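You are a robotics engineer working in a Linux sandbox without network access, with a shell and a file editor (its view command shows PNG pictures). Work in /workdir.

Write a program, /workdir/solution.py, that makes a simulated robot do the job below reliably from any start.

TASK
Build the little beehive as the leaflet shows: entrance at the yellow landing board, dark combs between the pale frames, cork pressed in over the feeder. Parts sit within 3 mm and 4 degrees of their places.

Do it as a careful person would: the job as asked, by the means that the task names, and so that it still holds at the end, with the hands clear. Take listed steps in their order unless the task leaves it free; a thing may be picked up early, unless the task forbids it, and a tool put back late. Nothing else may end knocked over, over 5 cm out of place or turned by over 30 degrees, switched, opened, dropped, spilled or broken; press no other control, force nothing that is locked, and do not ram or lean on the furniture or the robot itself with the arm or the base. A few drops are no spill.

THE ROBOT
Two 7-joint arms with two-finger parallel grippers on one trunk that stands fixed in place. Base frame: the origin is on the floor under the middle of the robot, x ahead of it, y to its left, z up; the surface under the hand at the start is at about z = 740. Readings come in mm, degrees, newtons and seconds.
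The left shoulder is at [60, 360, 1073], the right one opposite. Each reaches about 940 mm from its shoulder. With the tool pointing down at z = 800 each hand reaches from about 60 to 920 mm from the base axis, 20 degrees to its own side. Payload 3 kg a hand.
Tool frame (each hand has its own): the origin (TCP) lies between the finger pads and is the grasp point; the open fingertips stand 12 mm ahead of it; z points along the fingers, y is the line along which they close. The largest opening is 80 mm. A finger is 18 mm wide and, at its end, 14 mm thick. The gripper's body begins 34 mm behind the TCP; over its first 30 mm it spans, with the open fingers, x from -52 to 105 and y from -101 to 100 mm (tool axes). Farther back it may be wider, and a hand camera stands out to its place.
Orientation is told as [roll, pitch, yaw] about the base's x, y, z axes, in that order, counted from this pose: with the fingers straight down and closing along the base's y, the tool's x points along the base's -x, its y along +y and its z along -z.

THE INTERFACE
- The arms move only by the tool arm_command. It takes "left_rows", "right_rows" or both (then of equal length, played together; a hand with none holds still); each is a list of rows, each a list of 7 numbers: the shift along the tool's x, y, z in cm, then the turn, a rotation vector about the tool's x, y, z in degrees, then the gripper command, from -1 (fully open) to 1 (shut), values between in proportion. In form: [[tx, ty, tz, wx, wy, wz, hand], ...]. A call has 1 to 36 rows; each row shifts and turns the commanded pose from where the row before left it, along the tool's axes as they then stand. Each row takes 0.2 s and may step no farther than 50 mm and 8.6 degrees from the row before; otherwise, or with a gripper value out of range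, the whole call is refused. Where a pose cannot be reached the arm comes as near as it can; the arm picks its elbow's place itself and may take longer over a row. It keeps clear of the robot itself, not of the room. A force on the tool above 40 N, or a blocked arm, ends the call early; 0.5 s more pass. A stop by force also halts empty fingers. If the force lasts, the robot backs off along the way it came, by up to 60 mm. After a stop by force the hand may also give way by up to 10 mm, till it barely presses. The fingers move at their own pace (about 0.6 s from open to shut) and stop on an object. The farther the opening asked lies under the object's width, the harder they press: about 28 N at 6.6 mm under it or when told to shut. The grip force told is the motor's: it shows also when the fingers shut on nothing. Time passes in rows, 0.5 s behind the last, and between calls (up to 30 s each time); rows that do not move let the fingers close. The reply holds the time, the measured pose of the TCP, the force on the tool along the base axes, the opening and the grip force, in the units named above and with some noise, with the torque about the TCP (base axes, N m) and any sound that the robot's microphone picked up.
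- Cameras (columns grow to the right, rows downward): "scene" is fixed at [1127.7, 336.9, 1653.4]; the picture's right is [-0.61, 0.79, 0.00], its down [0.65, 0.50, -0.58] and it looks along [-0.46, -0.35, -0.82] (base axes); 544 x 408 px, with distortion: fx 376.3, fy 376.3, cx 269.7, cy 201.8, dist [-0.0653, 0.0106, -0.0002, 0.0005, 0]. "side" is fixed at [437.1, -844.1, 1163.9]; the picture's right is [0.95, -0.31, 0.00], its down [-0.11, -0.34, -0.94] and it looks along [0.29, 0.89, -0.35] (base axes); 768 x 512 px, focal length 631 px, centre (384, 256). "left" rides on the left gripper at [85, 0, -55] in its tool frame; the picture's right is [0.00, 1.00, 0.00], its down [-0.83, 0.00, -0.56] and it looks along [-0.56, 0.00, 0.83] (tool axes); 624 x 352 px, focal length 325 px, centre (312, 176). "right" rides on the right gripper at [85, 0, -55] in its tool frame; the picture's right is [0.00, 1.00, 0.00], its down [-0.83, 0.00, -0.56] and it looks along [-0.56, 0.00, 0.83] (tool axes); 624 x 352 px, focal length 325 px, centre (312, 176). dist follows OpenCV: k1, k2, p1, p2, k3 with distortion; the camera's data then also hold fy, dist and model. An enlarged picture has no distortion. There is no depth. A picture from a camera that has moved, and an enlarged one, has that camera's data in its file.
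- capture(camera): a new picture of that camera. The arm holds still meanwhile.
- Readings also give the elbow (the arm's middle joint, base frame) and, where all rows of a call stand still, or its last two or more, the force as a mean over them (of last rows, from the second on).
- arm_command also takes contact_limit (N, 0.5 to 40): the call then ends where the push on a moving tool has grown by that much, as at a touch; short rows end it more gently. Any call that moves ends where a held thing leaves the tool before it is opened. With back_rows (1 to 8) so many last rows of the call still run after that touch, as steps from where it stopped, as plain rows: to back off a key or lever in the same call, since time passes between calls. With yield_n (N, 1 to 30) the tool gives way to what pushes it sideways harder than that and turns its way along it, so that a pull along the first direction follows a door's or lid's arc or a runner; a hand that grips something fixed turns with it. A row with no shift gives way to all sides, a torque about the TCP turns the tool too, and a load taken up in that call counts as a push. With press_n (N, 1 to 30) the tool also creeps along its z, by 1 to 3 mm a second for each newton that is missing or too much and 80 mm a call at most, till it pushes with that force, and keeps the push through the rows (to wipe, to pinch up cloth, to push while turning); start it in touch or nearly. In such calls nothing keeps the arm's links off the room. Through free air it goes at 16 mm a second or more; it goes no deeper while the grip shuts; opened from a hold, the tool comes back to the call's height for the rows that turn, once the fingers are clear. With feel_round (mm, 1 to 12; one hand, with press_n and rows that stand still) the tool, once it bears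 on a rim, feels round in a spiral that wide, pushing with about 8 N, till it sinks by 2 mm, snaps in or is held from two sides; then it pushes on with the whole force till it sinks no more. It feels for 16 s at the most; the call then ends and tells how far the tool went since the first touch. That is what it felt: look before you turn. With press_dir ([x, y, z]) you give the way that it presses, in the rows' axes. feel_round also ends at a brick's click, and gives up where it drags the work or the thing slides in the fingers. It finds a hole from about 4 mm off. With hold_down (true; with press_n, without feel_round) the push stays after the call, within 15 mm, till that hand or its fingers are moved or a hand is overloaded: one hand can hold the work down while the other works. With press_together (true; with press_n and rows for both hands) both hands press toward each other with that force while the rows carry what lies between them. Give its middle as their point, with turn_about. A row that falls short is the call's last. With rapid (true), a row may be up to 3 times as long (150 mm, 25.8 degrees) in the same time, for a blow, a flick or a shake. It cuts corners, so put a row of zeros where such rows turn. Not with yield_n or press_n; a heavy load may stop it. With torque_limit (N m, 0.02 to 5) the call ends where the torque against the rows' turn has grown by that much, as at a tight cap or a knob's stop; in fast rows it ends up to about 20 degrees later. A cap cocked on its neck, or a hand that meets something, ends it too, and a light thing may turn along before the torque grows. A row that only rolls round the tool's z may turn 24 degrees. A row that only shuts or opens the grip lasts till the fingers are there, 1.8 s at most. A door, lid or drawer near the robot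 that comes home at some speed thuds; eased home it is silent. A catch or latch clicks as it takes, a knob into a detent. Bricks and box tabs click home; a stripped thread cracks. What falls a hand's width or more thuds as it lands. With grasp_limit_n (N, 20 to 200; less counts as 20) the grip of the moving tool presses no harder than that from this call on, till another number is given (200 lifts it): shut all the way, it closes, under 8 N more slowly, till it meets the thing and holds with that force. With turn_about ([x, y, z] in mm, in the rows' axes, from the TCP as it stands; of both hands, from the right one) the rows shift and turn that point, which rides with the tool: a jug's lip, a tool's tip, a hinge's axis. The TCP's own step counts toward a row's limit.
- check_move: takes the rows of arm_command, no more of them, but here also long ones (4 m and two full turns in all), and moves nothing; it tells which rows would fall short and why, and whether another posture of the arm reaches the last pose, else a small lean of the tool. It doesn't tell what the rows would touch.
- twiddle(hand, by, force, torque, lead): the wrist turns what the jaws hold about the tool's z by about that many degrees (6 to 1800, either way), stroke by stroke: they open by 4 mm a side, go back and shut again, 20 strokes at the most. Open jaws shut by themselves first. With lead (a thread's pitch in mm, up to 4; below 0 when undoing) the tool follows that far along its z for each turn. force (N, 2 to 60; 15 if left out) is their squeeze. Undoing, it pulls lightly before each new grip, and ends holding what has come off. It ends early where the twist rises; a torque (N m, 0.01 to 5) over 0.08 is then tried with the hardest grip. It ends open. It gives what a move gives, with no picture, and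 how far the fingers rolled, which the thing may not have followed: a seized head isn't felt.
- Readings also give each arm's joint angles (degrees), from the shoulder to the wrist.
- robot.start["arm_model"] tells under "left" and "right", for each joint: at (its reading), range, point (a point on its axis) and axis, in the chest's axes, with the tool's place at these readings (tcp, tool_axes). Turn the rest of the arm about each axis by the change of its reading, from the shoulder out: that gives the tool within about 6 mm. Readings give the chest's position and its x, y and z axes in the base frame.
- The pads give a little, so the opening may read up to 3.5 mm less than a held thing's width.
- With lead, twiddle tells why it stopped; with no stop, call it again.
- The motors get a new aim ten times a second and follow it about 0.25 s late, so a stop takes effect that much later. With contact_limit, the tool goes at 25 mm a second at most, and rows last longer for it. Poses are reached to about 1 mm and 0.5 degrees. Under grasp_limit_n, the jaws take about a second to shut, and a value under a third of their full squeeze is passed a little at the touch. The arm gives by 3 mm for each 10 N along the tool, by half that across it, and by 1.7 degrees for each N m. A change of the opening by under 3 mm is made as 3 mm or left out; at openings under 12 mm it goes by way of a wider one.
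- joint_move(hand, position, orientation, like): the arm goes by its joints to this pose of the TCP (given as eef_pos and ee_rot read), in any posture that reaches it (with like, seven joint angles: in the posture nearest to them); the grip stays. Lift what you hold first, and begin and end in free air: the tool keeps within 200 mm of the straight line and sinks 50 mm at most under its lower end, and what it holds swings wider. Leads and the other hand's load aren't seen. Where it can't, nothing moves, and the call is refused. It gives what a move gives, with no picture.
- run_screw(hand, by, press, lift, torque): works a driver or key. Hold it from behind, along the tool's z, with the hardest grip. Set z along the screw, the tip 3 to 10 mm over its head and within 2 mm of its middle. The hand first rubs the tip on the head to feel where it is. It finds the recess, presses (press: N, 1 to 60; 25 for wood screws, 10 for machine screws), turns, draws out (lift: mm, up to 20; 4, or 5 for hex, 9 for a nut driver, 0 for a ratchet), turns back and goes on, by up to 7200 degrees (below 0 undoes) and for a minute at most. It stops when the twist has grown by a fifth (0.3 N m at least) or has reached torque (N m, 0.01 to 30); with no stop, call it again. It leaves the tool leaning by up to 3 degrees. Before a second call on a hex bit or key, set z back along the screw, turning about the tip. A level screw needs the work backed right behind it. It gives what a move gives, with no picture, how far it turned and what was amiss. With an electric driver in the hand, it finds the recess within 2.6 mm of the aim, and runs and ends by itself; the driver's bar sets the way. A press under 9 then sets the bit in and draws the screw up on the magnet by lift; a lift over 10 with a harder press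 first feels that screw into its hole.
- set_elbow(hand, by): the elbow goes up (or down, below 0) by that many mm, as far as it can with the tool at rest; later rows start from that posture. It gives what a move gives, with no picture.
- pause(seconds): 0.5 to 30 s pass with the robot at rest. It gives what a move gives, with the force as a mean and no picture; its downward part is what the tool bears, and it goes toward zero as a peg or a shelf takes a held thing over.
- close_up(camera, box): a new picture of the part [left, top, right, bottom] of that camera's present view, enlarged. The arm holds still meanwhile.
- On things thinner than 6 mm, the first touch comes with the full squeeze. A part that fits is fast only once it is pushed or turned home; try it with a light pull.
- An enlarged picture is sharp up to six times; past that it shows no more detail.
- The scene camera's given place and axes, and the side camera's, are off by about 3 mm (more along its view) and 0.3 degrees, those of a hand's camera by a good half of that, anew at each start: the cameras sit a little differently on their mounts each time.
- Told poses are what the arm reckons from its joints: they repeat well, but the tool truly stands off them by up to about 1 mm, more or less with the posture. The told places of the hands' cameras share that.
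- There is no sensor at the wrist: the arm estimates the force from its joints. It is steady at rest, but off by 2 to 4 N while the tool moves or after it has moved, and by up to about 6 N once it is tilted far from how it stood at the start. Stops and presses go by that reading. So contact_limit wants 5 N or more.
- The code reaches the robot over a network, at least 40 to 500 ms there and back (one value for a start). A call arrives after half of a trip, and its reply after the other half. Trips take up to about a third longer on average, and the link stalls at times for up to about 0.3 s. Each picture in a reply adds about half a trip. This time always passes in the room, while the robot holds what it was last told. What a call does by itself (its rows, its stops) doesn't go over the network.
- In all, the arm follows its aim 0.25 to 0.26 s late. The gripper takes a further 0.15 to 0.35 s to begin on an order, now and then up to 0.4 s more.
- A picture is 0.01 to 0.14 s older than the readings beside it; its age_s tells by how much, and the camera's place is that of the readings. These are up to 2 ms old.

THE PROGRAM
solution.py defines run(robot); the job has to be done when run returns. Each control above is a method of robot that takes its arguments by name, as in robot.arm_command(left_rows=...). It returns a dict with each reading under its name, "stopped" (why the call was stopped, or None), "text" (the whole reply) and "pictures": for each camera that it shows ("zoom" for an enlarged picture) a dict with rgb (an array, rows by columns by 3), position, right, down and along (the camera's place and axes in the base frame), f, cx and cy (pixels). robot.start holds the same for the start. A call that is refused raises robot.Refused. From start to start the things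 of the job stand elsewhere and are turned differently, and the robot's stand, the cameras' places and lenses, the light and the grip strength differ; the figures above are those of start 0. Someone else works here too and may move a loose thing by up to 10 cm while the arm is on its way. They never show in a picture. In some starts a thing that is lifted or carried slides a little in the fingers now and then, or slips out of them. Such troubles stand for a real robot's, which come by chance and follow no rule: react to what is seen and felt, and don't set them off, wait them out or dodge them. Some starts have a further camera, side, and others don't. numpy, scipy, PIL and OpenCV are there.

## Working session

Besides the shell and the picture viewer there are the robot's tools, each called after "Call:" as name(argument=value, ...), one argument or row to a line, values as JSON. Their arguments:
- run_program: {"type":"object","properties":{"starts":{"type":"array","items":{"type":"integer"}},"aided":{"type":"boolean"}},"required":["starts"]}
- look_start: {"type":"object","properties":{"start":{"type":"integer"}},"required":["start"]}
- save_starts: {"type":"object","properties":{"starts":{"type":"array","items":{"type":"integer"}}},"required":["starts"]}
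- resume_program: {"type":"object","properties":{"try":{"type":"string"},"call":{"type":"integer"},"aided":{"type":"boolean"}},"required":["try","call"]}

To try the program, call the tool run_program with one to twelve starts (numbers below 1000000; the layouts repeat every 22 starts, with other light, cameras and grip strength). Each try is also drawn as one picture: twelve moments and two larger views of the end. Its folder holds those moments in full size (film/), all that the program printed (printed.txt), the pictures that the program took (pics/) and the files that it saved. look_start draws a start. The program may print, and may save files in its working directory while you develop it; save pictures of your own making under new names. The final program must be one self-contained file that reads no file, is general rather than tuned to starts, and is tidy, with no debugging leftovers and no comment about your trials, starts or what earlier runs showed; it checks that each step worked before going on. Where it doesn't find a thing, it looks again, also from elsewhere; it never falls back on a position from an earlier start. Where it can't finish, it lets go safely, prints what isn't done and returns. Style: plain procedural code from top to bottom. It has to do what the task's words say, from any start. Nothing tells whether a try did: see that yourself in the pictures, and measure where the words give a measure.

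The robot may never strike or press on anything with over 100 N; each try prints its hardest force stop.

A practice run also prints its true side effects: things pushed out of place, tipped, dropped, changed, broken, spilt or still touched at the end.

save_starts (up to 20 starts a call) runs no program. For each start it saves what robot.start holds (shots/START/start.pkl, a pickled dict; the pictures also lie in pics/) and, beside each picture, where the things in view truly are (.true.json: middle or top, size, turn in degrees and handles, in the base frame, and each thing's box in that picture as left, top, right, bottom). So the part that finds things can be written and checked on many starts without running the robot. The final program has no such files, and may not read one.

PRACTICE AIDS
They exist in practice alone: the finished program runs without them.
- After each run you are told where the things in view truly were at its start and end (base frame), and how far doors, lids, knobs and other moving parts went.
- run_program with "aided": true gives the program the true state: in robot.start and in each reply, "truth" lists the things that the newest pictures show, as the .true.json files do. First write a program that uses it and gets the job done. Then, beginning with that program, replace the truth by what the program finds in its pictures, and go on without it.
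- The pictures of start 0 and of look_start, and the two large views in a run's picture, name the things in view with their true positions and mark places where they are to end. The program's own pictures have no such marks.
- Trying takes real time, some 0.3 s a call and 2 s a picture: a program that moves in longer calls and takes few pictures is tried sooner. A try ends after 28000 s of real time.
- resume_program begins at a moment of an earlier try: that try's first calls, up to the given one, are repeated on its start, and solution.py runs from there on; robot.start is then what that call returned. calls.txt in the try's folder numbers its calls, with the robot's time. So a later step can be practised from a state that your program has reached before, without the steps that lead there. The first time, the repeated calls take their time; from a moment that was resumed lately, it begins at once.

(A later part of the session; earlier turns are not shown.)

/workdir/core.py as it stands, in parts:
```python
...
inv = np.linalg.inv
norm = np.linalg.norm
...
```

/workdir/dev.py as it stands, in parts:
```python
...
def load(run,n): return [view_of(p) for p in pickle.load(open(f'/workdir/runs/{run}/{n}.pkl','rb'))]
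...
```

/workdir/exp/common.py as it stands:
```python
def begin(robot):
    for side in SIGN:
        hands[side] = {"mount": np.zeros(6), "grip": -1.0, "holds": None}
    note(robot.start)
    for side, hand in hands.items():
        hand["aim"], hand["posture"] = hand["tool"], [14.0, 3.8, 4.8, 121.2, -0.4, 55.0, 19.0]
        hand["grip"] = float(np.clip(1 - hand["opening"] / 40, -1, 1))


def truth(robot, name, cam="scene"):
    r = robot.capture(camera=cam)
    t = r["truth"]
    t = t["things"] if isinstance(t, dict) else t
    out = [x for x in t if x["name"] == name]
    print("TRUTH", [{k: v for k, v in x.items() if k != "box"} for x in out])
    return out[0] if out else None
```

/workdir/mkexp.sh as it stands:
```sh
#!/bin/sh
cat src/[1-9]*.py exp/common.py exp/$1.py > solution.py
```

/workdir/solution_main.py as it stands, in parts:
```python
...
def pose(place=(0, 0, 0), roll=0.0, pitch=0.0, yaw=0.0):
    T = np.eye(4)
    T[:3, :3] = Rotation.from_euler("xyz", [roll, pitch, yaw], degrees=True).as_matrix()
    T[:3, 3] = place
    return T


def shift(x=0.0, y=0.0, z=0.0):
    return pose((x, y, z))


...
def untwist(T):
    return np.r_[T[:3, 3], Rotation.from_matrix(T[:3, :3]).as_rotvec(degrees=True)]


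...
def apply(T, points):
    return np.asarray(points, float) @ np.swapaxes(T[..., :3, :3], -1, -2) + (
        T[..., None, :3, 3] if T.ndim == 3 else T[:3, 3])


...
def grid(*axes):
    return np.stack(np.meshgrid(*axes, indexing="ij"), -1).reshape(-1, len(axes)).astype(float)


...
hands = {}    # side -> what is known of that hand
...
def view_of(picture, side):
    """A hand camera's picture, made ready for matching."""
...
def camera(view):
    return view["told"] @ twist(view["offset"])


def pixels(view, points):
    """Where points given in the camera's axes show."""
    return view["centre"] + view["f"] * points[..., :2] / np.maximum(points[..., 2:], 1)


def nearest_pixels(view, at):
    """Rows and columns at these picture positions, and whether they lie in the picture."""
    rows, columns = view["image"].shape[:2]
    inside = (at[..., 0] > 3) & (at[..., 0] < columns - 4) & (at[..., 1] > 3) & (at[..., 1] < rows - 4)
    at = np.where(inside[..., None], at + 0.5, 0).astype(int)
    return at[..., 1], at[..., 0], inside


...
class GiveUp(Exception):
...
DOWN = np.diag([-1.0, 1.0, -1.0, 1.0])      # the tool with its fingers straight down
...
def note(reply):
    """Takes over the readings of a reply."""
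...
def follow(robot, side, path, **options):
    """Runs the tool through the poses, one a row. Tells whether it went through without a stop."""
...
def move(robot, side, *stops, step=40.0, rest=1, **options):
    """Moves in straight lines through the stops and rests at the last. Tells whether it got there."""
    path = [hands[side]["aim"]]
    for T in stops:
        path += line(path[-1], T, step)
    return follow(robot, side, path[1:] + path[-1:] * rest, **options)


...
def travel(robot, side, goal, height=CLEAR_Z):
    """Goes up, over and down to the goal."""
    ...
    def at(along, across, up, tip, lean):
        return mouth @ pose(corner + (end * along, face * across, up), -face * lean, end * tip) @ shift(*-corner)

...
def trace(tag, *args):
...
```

Call:
run_program(
  starts=[47],
  aided=true,
)

```text
start 47: the program ran to its end; ended at 47 s after 18 calls; force stops 0; side effects: none; picture: runs/020_start47/film.png
truly, at the start (base frame, mm): hive floor middle [878.0, 11.0, 802.0], turned -95.0 degrees; long wall middle [720.0, 320.0, 802.0], turned 102.0 degrees; long wall middle [771.0, 331.0, 802.0], turned 102.0 degrees; entrance wall middle [622.0, 300.0, 802.0], turned -78.0 degrees; vent wall middle [673.0, 310.0, 802.0], turned -78.0 degrees; foundation frame middle [612.0, -369.0, 794.0], turned -1.0 degrees; comb frame middle [614.0, -219.0, 794.0], turned -1.0 degrees; comb frame middle [614.0, -169.0, 794.0], turned -1.0 degrees; foundation frame middle [613.0, -319.0, 794.0], turned -1.0 degrees; frame feeder middle [613.0, -269.0, 794.0], turned -1.0 degrees; inner cover middle [673.0, 21.0, 757.0], turned -87.0 degrees; hive roof middle [832.0, -304.0, 780.0], turned -109.0 degrees; cork middle [608.0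, 184.0, 752.0], turned -84.0 degrees; slotted stand middle [613.0, -269.0, 754.0], turned -1.0 degrees; slotted stand middle [698.0, 316.0, 754.0], turned -78.0 degrees
truly, at the end (base frame, mm): hive floor middle [878.0, 11.0, 802.0], turned -95.0 degrees; long wall middle [719.0, 320.0, 802.0], turned 102.0 degrees; long wall middle [770.0, 331.0, 802.0], turned 102.0 degrees; entrance wall middle [652.0, 569.0, 744.0], turned -90.0 degrees; vent wall middle [672.0, 310.0, 802.0], turned -78.0 degrees; foundation frame middle [612.0, -369.0, 794.0], turned -1.0 degrees; comb frame middle [614.0, -219.0, 794.0], turned -1.0 degrees; comb frame middle [614.0, -169.0, 794.0], turned -1.0 degrees; foundation frame middle [613.0, -319.0, 794.0], turned -1.0 degrees; frame feeder middle [613.0, -269.0, 794.0], turned -1.0 degrees; inner cover middle [673.0, 21.0, 757.0], turned -87.0 degrees; hive roof middle [832.0, -304.0, 780.0], turned -109.0 degrees; cork middle [608.0, 184.0, 752.0], turned -84.0 degrees; slotted stand middle [697.0, 316.0, 754.0], turned -78.0 degrees
9.0, 744.0], 'size': [117.0, 9.0, 105.0], 'yaw': -90.0, 'tilt': 90, 'foot_top_z': [740.0, 749.0]}]
```

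```bash
cd /workdir && tail -12 runs/020_start47/printed.txt | cut -c1-220; ls runs/020_start47/pics | tail -3; tail -4 runs/020_start47/calls.txt | cut -c1-200; python3 - <<'E'
import cv2,glob,numpy as np
fs=sorted(glob.glob('runs/020_start47/pics/*.png'))
cv2.imwrite('v/a.png',cv2.resize(cv2.imread(fs[-1]),None,fx=2,fy=2,interpolation=cv2.INTER_CUBIC))
E
```

```text
#7 confirm entrance wall [620.2 300.4 855.    0.1  -0.  102.2] 0.84 0.85 [619.8 300.6 855.    0.    0.  102.1]
  #8 t20.9 l n8 [620.5 300.5 837.   -0.1  -0.1 -78. ] err [ 0.   0.3 -0.   0.1 -0.1  0.2] F [0.4 0.1 1.8] w 25.0 
  #9 t22.5 l n1 [620.4 300.5 837.   -0.1  -0.1 -78. ] err [ 0.1  0.2 -0.   0.1 -0.1  0.2] F [0.1 0.1 2.2] w 9.0 
  #10 t24.3 l n4 [620.3 300.6 865.4  -0.1  -0.1 -78. ] err [ 0.2  0.2 -0.4  0.1 -0.1  0.2] F [-0.6 -0.6 -1. ] w 9.0 
  #11 t26.6 l n7 [620.5 301.2 980.   -0.1  -0.1 -78. ] err [ 0.7  0.5  0.   0.1 -0.1  0.2] F [-0.7 -1.5  1.3] w 9.0 
  #12 t31.4 l n19 [699.7 570.4 829.    0.1  -0.1 -89.8] err [ 0.4 -0.3  0.  -0.1 -0.1 -0.2] F [-0.5 -1.4  0.5] w 9.0 
  #13 t34.2 l n9 [645.4 570.6 809.4  39.7   0.1 -89.9] err [ 0.6  0.2 -0.2  0.3  0.1 -0. ] F [-0.8  1.   2.7] w 9.0 
  #14 t36.1 l n1 [645.6 570.4 809.1  39.6   0.1 -89.9] err [ 0.4  0.2  0.2  0.4  0.1 -0. ] F [-1.1  0.8  3. ] w 59.8 
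  #15 t38.3 l n6 [606.6 570.  855.1  39.6   0.1 -89.9] err [ 0.  -0.1 -0.1  0.4  0.1 -0. ] F [-1.   0.6  1.7] w 59.8 
  #16 t45.0 l n29 [640.3 569.9 949.4   0.1   0.2   0. ] err [-0.3 -0.1  0.6 -0.1  0.2  0. ] F [-0.5 -0.6 -0.7] w 59.8 
TRUTH [{'name': 'entrance wall', 'centre': [652.0, 569.0, 744.0], 'size': [117.0, 9.0, 105.0], 'yaw': -90.0, 'tilt': 90, 'foot_top_z': [740.0, 749.0]}]
                                                                                                                                                                                                                            
023_left.png
024_left.json
024_left.png
15 38.3 s arm_command
16 45.0 s arm_command
17 45.4 s capture
18 46.2 s capture
```

View /workdir/v/a.png

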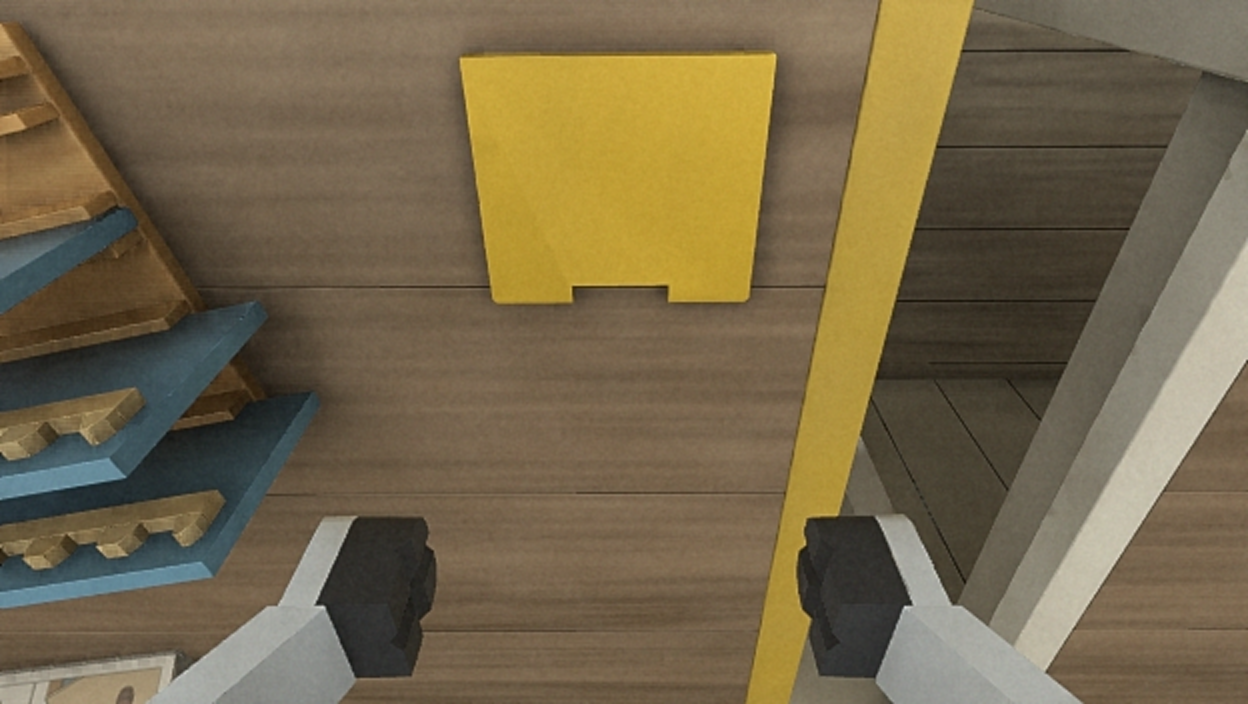

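```bash
cd /workdir && cat > exp/corner.py <<'E'
def _run(robot):
    begin(robot)
    s = "left"
    t = truth(robot, "entrance wall", s)
    c = np.array([599.5, 510.5]); d = 22
    T = pose((*(c + d * np.array([1, 1]) / 2 ** .5), 753.2), yaw=45) @ DOWN
    hands[s]["grip"] = -1.0
    travel(robot, s, shift(z=20) @ T, 900)
    move(robot, s, T, step=4, rest=2)
    hands[s]["grip"] = 1.0
    follow(robot, s, [hands[s]["aim"]] * 8, grasp_limit_n=20)
    truth(robot, "entrance wall", s)
    for k in range(3):
        move(robot, s, shift(z=15) @ hands[s]["aim"], step=5)
        truth(robot, "entrance wall", s)
E
sh mkexp.sh corner
```

```text
(no output)
```

Call:
resume_program(
  try="020_start47",
  call=18,
  aided=true,
)

```text
start 47: the program ran to its end; ended at 68 s after 11 calls; force stops 0; side effects: none; picture: runs/021_start47/film.png
truly, at the start (base frame, mm): hive floor middle [878.0, 11.0, 802.0], turned -95.0 degrees; long wall middle [720.0, 320.0, 802.0], turned 102.0 degrees; long wall middle [771.0, 331.0, 802.0], turned 102.0 degrees; entrance wall middle [622.0, 300.0, 802.0], turned -78.0 degrees; vent wall middle [673.0, 310.0, 802.0], turned -78.0 degrees; foundation frame middle [612.0, -369.0, 794.0], turned -1.0 degrees; comb frame middle [614.0, -219.0, 794.0], turned -1.0 degrees; comb frame middle [614.0, -169.0, 794.0], turned -1.0 degrees; foundation frame middle [613.0, -319.0, 794.0], turned -1.0 degrees; frame feeder middle [613.0, -269.0, 794.0], turned -1.0 degrees; inner cover middle [673.0, 21.0, 757.0], turned -87.0 degrees; hive roof middle [832.0, -304.0, 780.0], turned -109.0 degrees; cork middle [608.0, 184.0, 752.0], turned -84.0 degrees; slotted stand middle [613.0, -269.0, 754.0], turned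 -1.0 degrees; slotted stand middle [698.0, 316.0, 754.0], turned -78.0 degrees
truly, at the end (base frame, mm): hive floor middle [878.0, 11.0, 802.0], turned -95.0 degrees; long wall middle [719.0, 320.0, 802.0], turned 102.0 degrees; long wall middle [770.0, 331.0, 802.0], turned 102.0 degrees; entrance wall middle [674.0, 592.0, 744.0], turned -90.0 degrees; vent wall middle [672.0, 310.0, 802.0], turned -78.0 degrees; foundation frame middle [612.0, -369.0, 794.0], turned -1.0 degrees; comb frame middle [614.0, -219.0, 794.0], turned -1.0 degrees; comb frame middle [614.0, -169.0, 794.0], turned -1.0 degrees; foundation frame middle [613.0, -319.0, 794.0], turned -1.0 degrees; frame feeder middle [613.0, -269.0, 794.0], turned -1.0 degrees; inner cover middle [673.0, 21.0, 757.0], turned -87.0 degrees; hive roof middle [832.0, -304.0, 780.0], turned -109.0 degrees; cork middle [608.0, 184.0, 752.0], turned -84.0 degrees; slotted stand middle [697.0, 316.0, 754.0], turned -78.0 degrees
2.0, 744.0], 'size': [117.0, 9.0, 105.0], 'yaw': -90.0, 'tilt': 90, 'foot_top_z': [740.0, 749.0]}]
```

```bash
cd /workdir && cat > exp/drag.py <<'E'
def _run(robot):
    begin(robot)
    s = "left"
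    t = truth(robot, "entrance wall", s)
    T = pose((652, 569, 749 + 12), yaw=0) @ DOWN
    hands[s]["grip"] = -1.0
    travel(robot, s, shift(z=10) @ T, 900)
    move(robot, s, shift(z=-4) @ T, step=2, rest=3)
    truth(robot, "entrance wall", s)
    move(robot, s, shift(x=30) @ hands[s]["aim"], step=5, rest=0)
    truth(robot, "entrance wall", s)
    A = hands[s]["aim"]
    follow(robot, s, [A @ pose(yaw=a) for a in range(3, 46, 3)])
    truth(robot, "entrance wall", s)
    move(robot, s, shift(z=-8) @ hands[s]["aim"], step=2, rest=3)
    move(robot, s, shift(x=-40) @ hands[s]["aim"], step=5, rest=3)
    truth(robot, "entrance wall", s)
    A = hands[s]["aim"]
    follow(robot, s, [A @ pose(yaw=-a) for a in range(3, 46, 3)])
    truth(robot, "entrance wall", s)
    move(robot, s, shift(z=40) @ hands[s]["aim"], step=10, rest=3)
    T = pose((780, 560, 740 + 12), yaw=0) @ DOWN
    travel(robot, s, shift(z=10) @ T, 800)
    move(robot, s, shift(z=-10) @ T, step=2, rest=3)
    move(robot, s, shift(y=40) @ hands[s]["aim"], step=3, rest=3)
    move(robot, s, shift(y=-60) @ hands[s]["aim"], step=3, rest=3)
    move(robot, s, shift(z=40) @ hands[s]["aim"], step=10, rest=3)
E
sh mkexp.sh drag
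```

```text
(no output)
```

Call:
resume_program(
  try="020_start47",
  call=18,
  aided=true,
)

```text
start 47: the program ran to its end; ended at 92 s after 19 calls; force stops 1, the hardest at 40 N; side effects: none; picture: runs/022_start47/film.png
truly, at the start (base frame, mm): hive floor middle [878.0, 11.0, 802.0], turned -95.0 degrees; long wall middle [720.0, 320.0, 802.0], turned 102.0 degrees; long wall middle [771.0, 331.0, 802.0], turned 102.0 degrees; entrance wall middle [622.0, 300.0, 802.0], turned -78.0 degrees; vent wall middle [673.0, 310.0, 802.0], turned -78.0 degrees; foundation frame middle [612.0, -369.0, 794.0], turned -1.0 degrees; comb frame middle [614.0, -219.0, 794.0], turned -1.0 degrees; comb frame middle [614.0, -169.0, 794.0], turned -1.0 degrees; foundation frame middle [613.0, -319.0, 794.0], turned -1.0 degrees; frame feeder middle [613.0, -269.0, 794.0], turned -1.0 degrees; inner cover middle [673.0, 21.0, 757.0], turned -87.0 degrees; hive roof middle [832.0, -304.0, 780.0], turned -109.0 degrees; cork middle [608.0, 184.0, 752.0], turned -84.0 degrees; slotted stand middle [613.0, -269.0, 754.0], turned -1.0 degrees; slotted stand middle [698.0, 316.0, 754.0], turned -78.0 degrees
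truly, at the end (base frame, mm): hive floor middle [878.0, 11.0, 802.0], turned -95.0 degrees; long wall middle [719.0, 320.0, 802.0], turned 102.0 degrees; long wall middle [770.0, 331.0, 802.0], turned 102.0 degrees; entrance wall middle [640.0, 571.0, 744.0], turned -85.0 degrees; vent wall middle [672.0, 310.0, 802.0], turned -78.0 degrees; foundation frame middle [612.0, -369.0, 794.0], turned -1.0 degrees; comb frame middle [614.0, -219.0, 794.0], turned -1.0 degrees; comb frame middle [614.0, -169.0, 794.0], turned -1.0 degrees; foundation frame middle [613.0, -319.0, 794.0], turned -1.0 degrees; frame feeder middle [613.0, -269.0, 794.0], turned -1.0 degrees; inner cover middle [673.0, 21.0, 757.0], turned -87.0 degrees; hive roof middle [832.0, -304.0, 780.0], turned -109.0 degrees; cork middle [608.0, 184.0, 752.0], turned -84.0 degrees; slotted stand middle [697.0, 316.0, 754.0], turned -78.0 degrees
82.3 503.3 791.9  -0.1  -0.1  -0. ] err [-0.7 -1.4  0.5  0.1 -0.1  0.1] F [ 0.5 -1.6 -0.5] w 79.8
```

```bash
cd /workdir && cat runs/022_start47/printed.txt | sed "s/'name.*'centre'//; s/'size': \[[^]]*\]//" | cut -c1-170
```

```text
TRUTH [{: [652.0, 569.0, 744.0], , 'yaw': -90.0, 'tilt': 90, 'foot_top_z': [740.0, 749.0]}]
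  #2 t49.9 l n9 [652.1 568.1 771.1   0.1   0.2   0. ] err [-0.1 -0.9 -0.1 -0.1  0.2  0. ] F [ 0.1 -0.7 -0.7] w 79.8 
  #3 t53.1 l n11 [653.1 568.7 761.4  -0.   -0.1  -0.1] err [-1.1 -0.3 -4.4  0.  -0.1  0.1] F [-1.3 -1.3  9.3] w 80.0 
TRUTH [{: [653.0, 570.0, 744.0], , 'yaw': -90.0, 'tilt': 90, 'foot_top_z': [740.0, 749.0]}]
  #5 t56.0 l n6 [682.5 570.1 761.4   0.    0.   -0.1] err [-0.5  1.1 -4.4 -0.  -0.   0.1] F [-4.3 -2.1 10.3] w 80.0 
TRUTH [{: [682.0, 571.0, 744.0], , 'yaw': -90.0, 'tilt': 90, 'foot_top_z': [740.0, 749.0]}]
  #7 t60.6 l n15 [684.4 568.8 761.2   0.   -0.3 -44.5] err [-1.8  1.6 -4.2 -0.  -0.3 -0.5] F [ 0.5 -2.3  7.2] w 79.8 
TRUTH [{: [683.0, 573.0, 744.0], , 'yaw': -130.0, 'tilt': 90, 'foot_top_z': [740.0, 749.0]}]
  #9 t63.6 l n7 [684.4 568.8 761.2   0.   -0.2 -44.5] err [ -1.8   1.6 -12.2  -0.   -0.2  -0.5] F [-7.2 -4.4 23.2] w 79.8 
  #10 t67.0 l n12 [647.1 569.5 761.4   0.   -0.3 -45. ] err [ -3.3   4.  -12.4  -0.   -0.3  -0. ] F [ 0.8 -1.4 23. ] w 79.5 
TRUTH [{: [646.0, 573.0, 744.0], , 'yaw': -130.0, 'tilt': 90, 'foot_top_z': [740.0, 749.0]}]
  #12 t71.6 l n15 [646.7 569.8 761.3  -0.   -0.7  -0.8] err [ -4.7   0.8 -12.3   0.   -0.7   0.8] F [ 1.7 -0.1 24.2] w 79.5 
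TRUTH [{: [643.0, 572.0, 744.0], , 'yaw': -86.0, 'tilt': 90, 'foot_top_z': [740.0, 749.0]}]
  #14 t74.8 l n8 [642.9 568.5 788.5   0.   -0.3   0. ] err [-0.9 -0.5  0.5 -0.  -0.3 -0. ] F [ 0.2 -0.6  0.2] w 79.8 
  #15 t77.9 l n10 [781.  559.6 761.3  -0.1   0.    0. ] err [-1.  -0.4  0.7  0.1  0.   0. ] F [-0.9 -0.4  0. ] w 79.8 
  #16 t81.4 l n13 [780.9 559.6 752.3   0.    0.    0.1] err [ -0.9  -0.4 -10.3  -0.   -0.   -0.1] F [-11.5  -3.7  21.1] w 79.8 
  #17 t83.2 l n17 [781.6 564.7 752.4   0.    0.    0.1] err [ -1.6 -35.3 -10.4  -0.   -0.   -0.1] F [-2.5 -1.6  4.7] w 79.5 stopped in row 4 (left hand): the force on the
  #18 t89.0 l n24 [781.9 502.7 752.6   0.    0.    0. ] err [-0.3 -2.  -0.2  0.   0.   0.1] F [-2.5 -1.4  3.9] w 79.8 
  #19 t91.4 l n7 [782.3 503.3 791.9  -0.1  -0.1  -0. ] err [-0.7 -1.4  0.5  0.1 -0.1  0.1] F [ 0.5 -1.6 -0.5] w 79.8 
                                                                                                                                                                          
```

```bash
cd /workdir && cp solution_main.py solution.py
cat > /tmp/edge.py <<'E'
import sys,pickle,json,time
exec(''.join(open(f'src/{n}.py').read() for n in('1_head','2_shapes','3_vision')))
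ims=[]
for i in range(0,40,2):
    s=pickle.load(open(f'shots/{i}/start.pkl','rb'))
    p=s['pictures']['scene']
    xs=np.arange(480,620,1.); ys=np.arange(-720,720,2.)
    P=grid(xs,ys,[740]); R=np.c_[p['right'],p['down'],p['along']]
    q=(P-p['position'])@R
    K=np.array([[p['f'],0,p['cx']-.5],[0,p.get('fy',p['f']),p['cy']-.5],[0,0,1]])
    uv=cv2.projectPoints(q,np.zeros(3),np.zeros(3),K,np.array(p.get('dist',[0]*5),float))[0].reshape(len(xs),len(ys),2).astype(np.float32)
    im=cv2.remap(p['rgb'],uv,None,cv2.INTER_LINEAR)
    L=np.log(im+20.); y=(L[...,2]-L[...,1]<-0.55)
    out=[]
    for a,b in((-650,-500),(-100,100),(400,600)):
        m=y[:,(ys>a)&(ys<b)].mean(1)>.5
        out.append((xs[m].min(),xs[m].max()) if m.any() else None)
    print(i,[tuple(map(int,o)) if o else o for o in out], s['chest position'])
E
python3 /tmp/edge.py
```

```text
0 [(537, 554), (536, 553), (536, 559)] [0.1, -0.0, 1072.8]
2 [None, None, (533, 558)] [0.1, 0.1, 1072.9]
4 [(532, 556), (533, 542), (533, 554)] [0.0, 0.2, 1073.0]
6 [(537, 562), (537, 560), (536, 559)] [-0.2, 0.1, 1073.0]
8 [(517, 559), (515, 562), (514, 562)] [-0.0, 0.0, 1073.1]
10 [(540, 560), None, (548, 565)] [-0.1, 0.0, 1073.0]
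12 [None, (532, 558), (533, 556)] [-0.0, 0.1, 1073.0]
14 [(532, 553), (531, 544), None] [-0.1, -0.1, 1072.9]
16 [(516, 553), (515, 556), None] [0.1, -0.1, 1073.0]
18 [(527, 560), (526, 562), None] [0.1, -0.1, 1072.8]
20 [None, (540, 563), (544, 565)] [0.0, -0.0, 1072.8]
22 [None, (529, 558), (531, 557)] [-0.2, 0.1, 1073.1]
24 [None, None, (534, 560)] [-0.0, -0.1, 1072.9]
26 [None, (502, 554), None] [-0.1, -0.0, 1073.1]
28 [(525, 562), (523, 563), None] [-0.1, 0.0, 1073.0]
30 [None, (508, 548), (510, 552)] [0.2, -0.1, 1073.1]
32 [None, (537, 552), None] [-0.0, 0.1, 1072.7]
34 [None, (538, 562), (541, 564)] [-0.0, 0.3, 1073.1]
36 [(547, 570), (542, 561), None] [-0.0, 0.0, 1073.0]
38 [(541, 577), None, (538, 574)] [-0.2, 0.0, 1073.0]
```

```bash
cd /workdir && python3 - <<'E'
import cv2,glob,numpy as np,re
# pictures of the vent wall in the hand
t=open('runs/019_start56/printed.txt').read()
print([l[:60] for l in t.split('\n') if 'measure vent' in l or 'measure entrance' in l or 'confirm vent' in l or 'measure feeder' in l or 'measure comb 1' in l])
print(open('runs/019_start56/calls.txt').read().count('\n'))
import pickle
start,log=pickle.load(open('runs/019_start56/replies.pkl','rb'))
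pics=[f for f in sorted(glob.glob('runs/019_start56/pics/*.png'),key=lambda f:int(f.split('/')[-1].split('_')[0])) if not f.split('/')[-1].startswith('000')]
m={};p=0
for k,(n,r) in enumerate(log):
    for _ in r['pictures']: m[k+1]=pics[p]; p+=1
cs=[int(l.split()[0][1:]) for l in t.split('\n') if 'measure vent' in l][:1]+[int(l.split()[0][1:]) for l in t.split('\n') if 'measure comb 1' in l][:1]+[int(l.split()[0][1:]) for l in t.split('\n') if 'measure feeder' in l][:1]
cv2.imwrite('v/a.png',np.vstack([np.hstack([cv2.resize(cv2.imread(m[c-1]),(624,352)),cv2.resize(cv2.imread(m[c]),(624,352))]) for c in cs]))
E
```

```text
['#118 measure entrance wall [  1.25   0.19 -18.84  -0.     0.', '#121 measure entrance wall [  1.38   0.12 -18.3    0.01   0.', '#127 measure entrance wall [  1.12   0.16 -19.43   0.01   0.', '#133 measure entrance wall [ 0.22  0.56  0.18 -0.48 -0.08  0', '#137 confirm vent wall [706.4 279.5 855.    0.   -0.   93.7]', '#139 confirm vent wall [706.2 279.5 855.   -0.1   0.   93.7]', '#146 measure vent wall [ 0.22  0.08  0.55 -0.02  0.29  0.3 ]', '#149 measure vent wall [ 0.41  0.1   1.19 -0.    0.28  0.3 ]', '#154 measure vent wall [0.17 0.18 0.46 0.01 0.17 0.31] 0.91 ', '#160 measure vent wall [ 0.01  0.48  0.2  -0.64 -0.26  0.14]', '#174 measure feeder [ 0.32 -0.34 -0.37  0.02  0.18  0.06] 0.', '#177 measure feeder [ 0.35 -0.31 -0.04  0.03  0.23  0.11] 0.', '#180 measure feeder [ 0.38 -0.39  0.08  0.02  0.63  0.04] 0.', '#185 measure feeder [ 0.43 -0.28  0.07  0.03  0.28  0.01] 0.', '#190 measure feeder [-0.29 -0.38  1.03  0.4  -0.09 -0.02] 0.', '#201 measure comb 1 [ 0.46 -0.46 -7.2   0.03  0.74 -0.13] 0.', '#204 measure comb 1 [ 0.33 -0.46 -7.13  0.03  0.99 -0.15] 0.', '#207 measure comb 1 [ 0.31 -0.38 -7.13  0.02  0.57 -0.11] 0.', '#211 measure comb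 1 [ 0.44 -0.32 -7.14  0.    0.67 -0.09] 0.', '#216 measure comb 1 [-0.97  0.15  0.9  -0.01 -0.35 -0.53] 0.']
378
```

View /workdir/v/a.png

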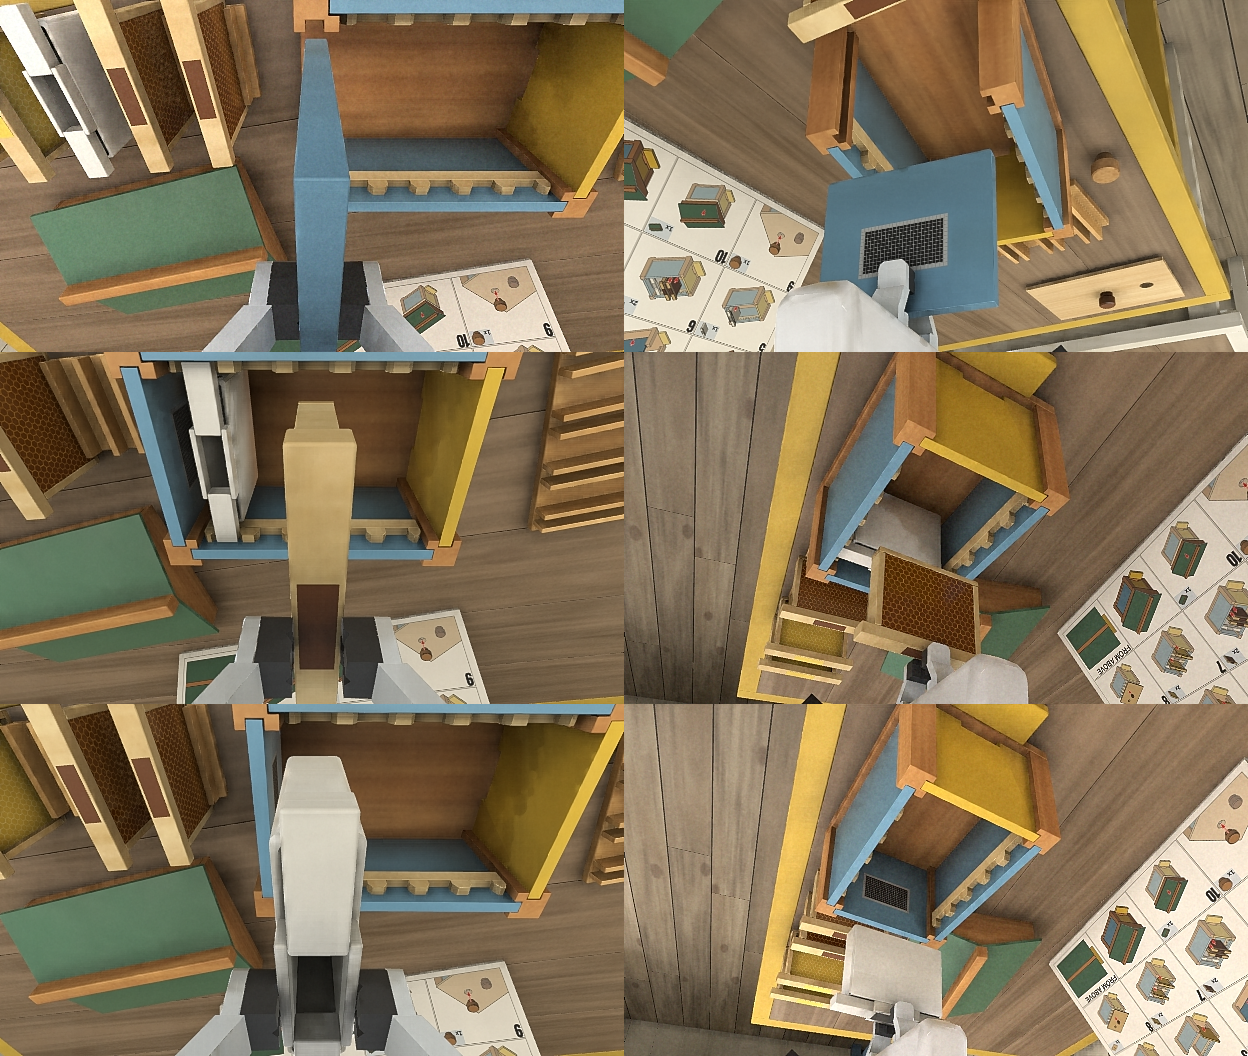

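```bash
cd /workdir && cat > views.py <<'E'
"""views_of(run): all hand views of a run with the final calibrations (by replay of solution_main)."""
import sys,pickle,glob,cv2,numpy as np,re
def load(run,S):
    start,log=pickle.load(open(f'runs/{run}/replies.pkl','rb'))
    pics=[f for f in sorted(glob.glob(f'runs/{run}/pics/*.png'),key=lambda f:int(f.split('/')[-1].split('_')[0])) if not f.split('/')[-1].startswith('000')]
    mounts={}
    for l in open(f'runs/{run}/printed.txt'):
        m=re.match(r'#\d+ calibrate (\w+) \w+ \[[^]]*\] \[([^]]*)\]',l)
        if m: mounts[m[1]]=np.array(m[2].split(),float)
    out={};p=0
    for s in('left','right'): S.hands[s]={'mount':mounts.get(s,np.zeros(6)),'holds':None}
    for k,(n,r) in enumerate(log):
        for cam,pic in r['pictures'].items():
            f=pics[p];p+=1
            def make(r=r,pic=pic,f=f,cam=cam):
                S.note(r); pic['rgb']=cv2.imread(f)[...,::-1]
                side=cam if cam!='zoom' else min(S.hands,key=lambda s:np.linalg.norm(S.hands[s]['tool'][:3,3]-pic['position']))
                v=S.view_of(pic,side); v['rgb']=pic['rgb']; return v
            out[k+1]=make
    return out
E
cat > /tmp/e2.py <<'E'
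import sys; sys.path.insert(0,'.')
import solution_main as S, views, numpy as np, cv2
rows=[]
for st in (52,54,56,57,58,59,60,61,62,63):
    V=views.load(f'019_start{st}',S)
    xs=np.arange(490,600,.25); best=[]
    for c in list(V)[:16]:
        v=V[c]()
        for y0 in (-200,0,200):
            P=S.grid(xs,np.arange(y0-30,y0+30,2.),[740]); at=S.pixels(v,S.apply(S.inv(S.camera(v)),P))
            if S.nearest_pixels(v,at)[2].all():
                im=cv2.remap(np.ascontiguousarray(v['rgb']),at.reshape(len(xs),-1,2).astype(np.float32),None,cv2.INTER_LINEAR)
                L=np.log(np.median(im,1)+20.); b=L[:,2]-L[:,1]; m=b<(b.min()+np.median(b[-60:]))/2
                best.append((c,v['side'][0],y0,xs[m].min(),xs[m].max()))
                if len(best)==1: print(L[m].mean(0)[[0,2]]-L[m].mean(0)[1],L[m].mean(0)[1])
    print(st,[(c,s,y,float(a),float(b)) for c,s,y,a,b in best[:7]])
E
python3 /tmp/e2.py
```

```text
Traceback (most recent call last):
  File "/tmp/e2.py", line 8, in <module>
    v=V[c]()
  File "/workdir/views.py", line 18, in make
    v=S.view_of(pic,side); v['rgb']=pic['rgb']; return v
  File "/workdir/solution_main.py", line 262, in view_of
    blockers = [(hand["tool"], hand_solids(hand["opening"]) + CAMERA_SOLIDS * (other != side))
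                 ~~~~^^^^^^^^
KeyError: 'tool'
```

```bash
cd /workdir && sed -i "s/    out={};p=0/    out={};p=0; S.hands.clear()/; s/^    for k,(n,r) in enumerate(log):/    state=dict(start)\n    for k,(n,r) in enumerate(log):\n        state={**state,**r}/; s/def make(r=r,/def make(r=state,/" views.py && python3 /tmp/e2.py
```

```text
[ 0.13627961 -0.58589504] 5.183570419798241
52 [(10, 'l', -200, 531.25, 564.25), (10, 'l', 0, 530.5, 551.5), (12, 'l', -200, 530.5, 565.0), (12, 'l', 0, 530.25, 559.75), (14, 'l', 200, 530.0, 564.75), (48, 'l', 200, 530.0, 564.75), (52, 'l', -200, 531.25, 564.75)]
[ 0.14241152 -0.57516868] 5.324116224711697
54 [(10, 'l', -200, 531.25, 561.5), (10, 'l', 0, 526.75, 544.5), (12, 'l', -200, 530.25, 563.0), (14, 'l', 200, 528.75, 564.0), (16, 'l', -200, 531.0, 563.75), (37, 'l', 200, 528.5, 563.5), (41, 'l', -200, 531.25, 577.0)]
[ 0.41707038 -0.71989625] 4.426665415000161
56 [(8, 'l', -200, 546.0, 561.25), (8, 'l', 0, 534.0, 567.0), (10, 'l', -200, 534.5, 597.0), (10, 'l', 0, 532.0, 566.5), (35, 'l', 200, 531.0, 566.0), (39, 'l', -200, 535.25, 598.25), (39, 'l', 0, 533.75, 566.75)]
[ 0.16470498 -0.58315497] 5.26905594754415
57 [(12, 'l', -200, 532.75, 562.75), (12, 'l', 0, 530.75, 564.25), (12, 'l', 200, 530.0, 563.0), (14, 'l', -200, 531.0, 563.0), (14, 'l', 0, 529.5, 563.75), (16, 'l', 200, 529.75, 564.75), (40, 'l', 200, 529.75, 564.75)]
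[ 0.37645619 -0.76377314] 4.461888726198988
58 [(12, 'l', -200, 548.75, 574.0), (12, 'l', 0, 531.25, 552.75), (14, 'l', -200, 532.5, 561.0), (14, 'l', 0, 530.25, 560.25), (16, 'l', 200, 530.25, 563.25), (18, 'l', -200, 563.5, 574.25), (18, 'l', 0, 530.5, 556.25)]
[ 0.1739709  -0.59466359] 4.9704721593369445
59 [(8, 'l', -200, 531.0, 565.25), (8, 'l', 0, 531.5, 560.0), (8, 'l', 200, 530.75, 565.25), (10, 'l', -200, 529.5, 564.5), (10, 'l', 0, 530.0, 564.5), (12, 'l', 200, 530.0, 565.0), (14, 'l', -200, 530.25, 565.0)]
[ 0.14922369 -0.59241744] 5.289629410132511
60 [(10, 'l', -200, 531.0, 565.25), (10, 'l', 0, 530.5, 565.5), (12, 'l', -200, 529.25, 564.5), (16, 'l', -200, 530.5, 565.0), (16, 'l', 0, 531.75, 565.25), (37, 'l', 200, 530.5, 565.5), (41, 'l', -200, 529.0, 564.5)]
[ 0.1613335  -0.57229375] 5.208037947986258
61 [(8, 'l', -200, 533.0, 564.75), (8, 'l', 0, 530.25, 557.75), (10, 'l', -200, 531.0, 565.5), (14, 'l', -200, 532.25, 565.25), (35, 'l', 200, 529.75, 565.0), (39, 'l', -200, 531.75, 570.75), (39, 'l', 0, 530.25, 564.75)]
[ 0.20010241 -0.59773465] 4.963628837619521
62 [(10, 'l', -200, 534.0, 599.75), (10, 'l', 0, 531.25, 564.75), (12, 'l', -200, 531.25, 561.25), (12, 'l', 0, 530.0, 564.5), (16, 'l', -200, 532.0, 591.25), (37, 'l', 200, 530.5, 565.5), (41, 'l', -200, 532.0, 596.75)]
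[ 0.15041102 -0.57378809] 5.284487005157883
63 [(8, 'l', -200, 532.25, 563.5), (8, 'l', 0, 530.75, 560.0), (10, 'l', -200, 530.75, 563.5), (10, 'l', 0, 530.25, 564.75), (12, 'l', 200, 530.75, 565.75), (14, 'l', -200, 531.5, 563.75), (14, 'l', 0, 531.0, 564.5)]
```

```bash
cd /workdir && cat > exp/horiz.py <<'E'
def jm(robot, side, T, like=None):
    turn = Rotation.from_matrix((T @ DOWN)[:3, :3]).as_euler("xyz", degrees=True)
    try:
        kw = {} if like is None else {"like": like}
        reply = note(robot.joint_move(hand=side, position=T[:3, 3].tolist(), orientation=turn.tolist(), **kw))
        hands[side]["aim"] = T
        trace("follow", side, reply, 0)
        print("   joints", hands[side]["joints"], "elbow", reply[side + "_elbow"])
        return True
    except robot.Refused as e:
        print("refused", e)


def rows_to(side, stops):
    rows, A = [], hands[side]["aim"]
    for B in stops:
        step = untwist(inv(A) @ B); A = B
        rows.append([*map(float, step[:3] / 10), *map(float, step[3:]), hands[side]["grip"]])
    return rows


def _run(robot):
    begin(robot)
    s = "left"
    for cam in (-90, 90):
        for y in (570, 380, 200):
            print("=== cam", cam, "y", y)
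            H = lambda x, z: pose((x, y, z), pitch=-90) @ pose(yaw=cam) @ DOWN
            travel(robot, s, pose((520, y, 1000), yaw=-90 if cam < 0 else 60) @ DOWN, 1000)
            print(robot.check_move(left_rows=rows_to(s, [H(480, 900), H(470, 745), H(512, 745)]))["text"][:600])
            if jm(robot, s, H(470, 850), hands[s]["posture"]):
                print(move(robot, s, H(470, 745), H(512, 745), step=20), hands[s]["joints"])
                robot.capture(camera="scene")
                print(move(robot, s, H(470, 745), H(470, 950), step=20), hands[s]["joints"])
                jm(robot, s, pose((520, y, 1050), yaw=-90) @ DOWN, hands[s]["posture"])
E
sh mkexp.sh horiz
```

```text
(no output)
```

Call:
resume_program(
  try="020_start47",
  call=18,
  aided=true,
)

```text
start 47: the program ran to its end; ended at 215 s after 52 calls; force stops 0; side effects: none; picture: runs/023_start47/film.png
truly, at the start (base frame, mm): hive floor middle [878.0, 11.0, 802.0], turned -95.0 degrees; long wall middle [720.0, 320.0, 802.0], turned 102.0 degrees; long wall middle [771.0, 331.0, 802.0], turned 102.0 degrees; entrance wall middle [622.0, 300.0, 802.0], turned -78.0 degrees; vent wall middle [673.0, 310.0, 802.0], turned -78.0 degrees; foundation frame middle [612.0, -369.0, 794.0], turned -1.0 degrees; comb frame middle [614.0, -219.0, 794.0], turned -1.0 degrees; comb frame middle [614.0, -169.0, 794.0], turned -1.0 degrees; foundation frame middle [613.0, -319.0, 794.0], turned -1.0 degrees; frame feeder middle [613.0, -269.0, 794.0], turned -1.0 degrees; inner cover middle [673.0, 21.0, 757.0], turned -87.0 degrees; hive roof middle [832.0, -304.0, 780.0], turned -109.0 degrees; cork middle [608.0, 184.0, 752.0], turned -84.0 degrees; slotted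 stand middle [613.0, -269.0, 754.0], turned -1.0 degrees; slotted stand middle [698.0, 316.0, 754.0], turned -78.0 degrees
truly, at the end (base frame, mm): hive floor middle [878.0, 11.0, 802.0], turned -95.0 degrees; long wall middle [719.0, 320.0, 802.0], turned 102.0 degrees; long wall middle [770.0, 331.0, 802.0], turned 102.0 degrees; entrance wall middle [652.0, 569.0, 744.0], turned -90.0 degrees; vent wall middle [672.0, 310.0, 802.0], turned -78.0 degrees; foundation frame middle [612.0, -369.0, 794.0], turned -1.0 degrees; comb frame middle [614.0, -219.0, 794.0], turned -1.0 degrees; comb frame middle [614.0, -169.0, 794.0], turned -1.0 degrees; foundation frame middle [613.0, -319.0, 794.0], turned -1.0 degrees; frame feeder middle [613.0, -269.0, 794.0], turned -1.0 degrees; inner cover middle [673.0, 21.0, 757.0], turned -87.0 degrees; hive roof middle [832.0, -304.0, 780.0], turned -109.0 degrees; cork middle [608.0, 184.0, 752.0], turned -84.0 degrees; slotted stand middle [697.0, 316.0, 754.0], turned -78.0 degrees
8  0.1] w 59.8 
   joints [ 68.7 -13.3 -47.8 131.7 -11.3  58.  -62.1] elbow [109.8, 400.0, 1393.0]
```

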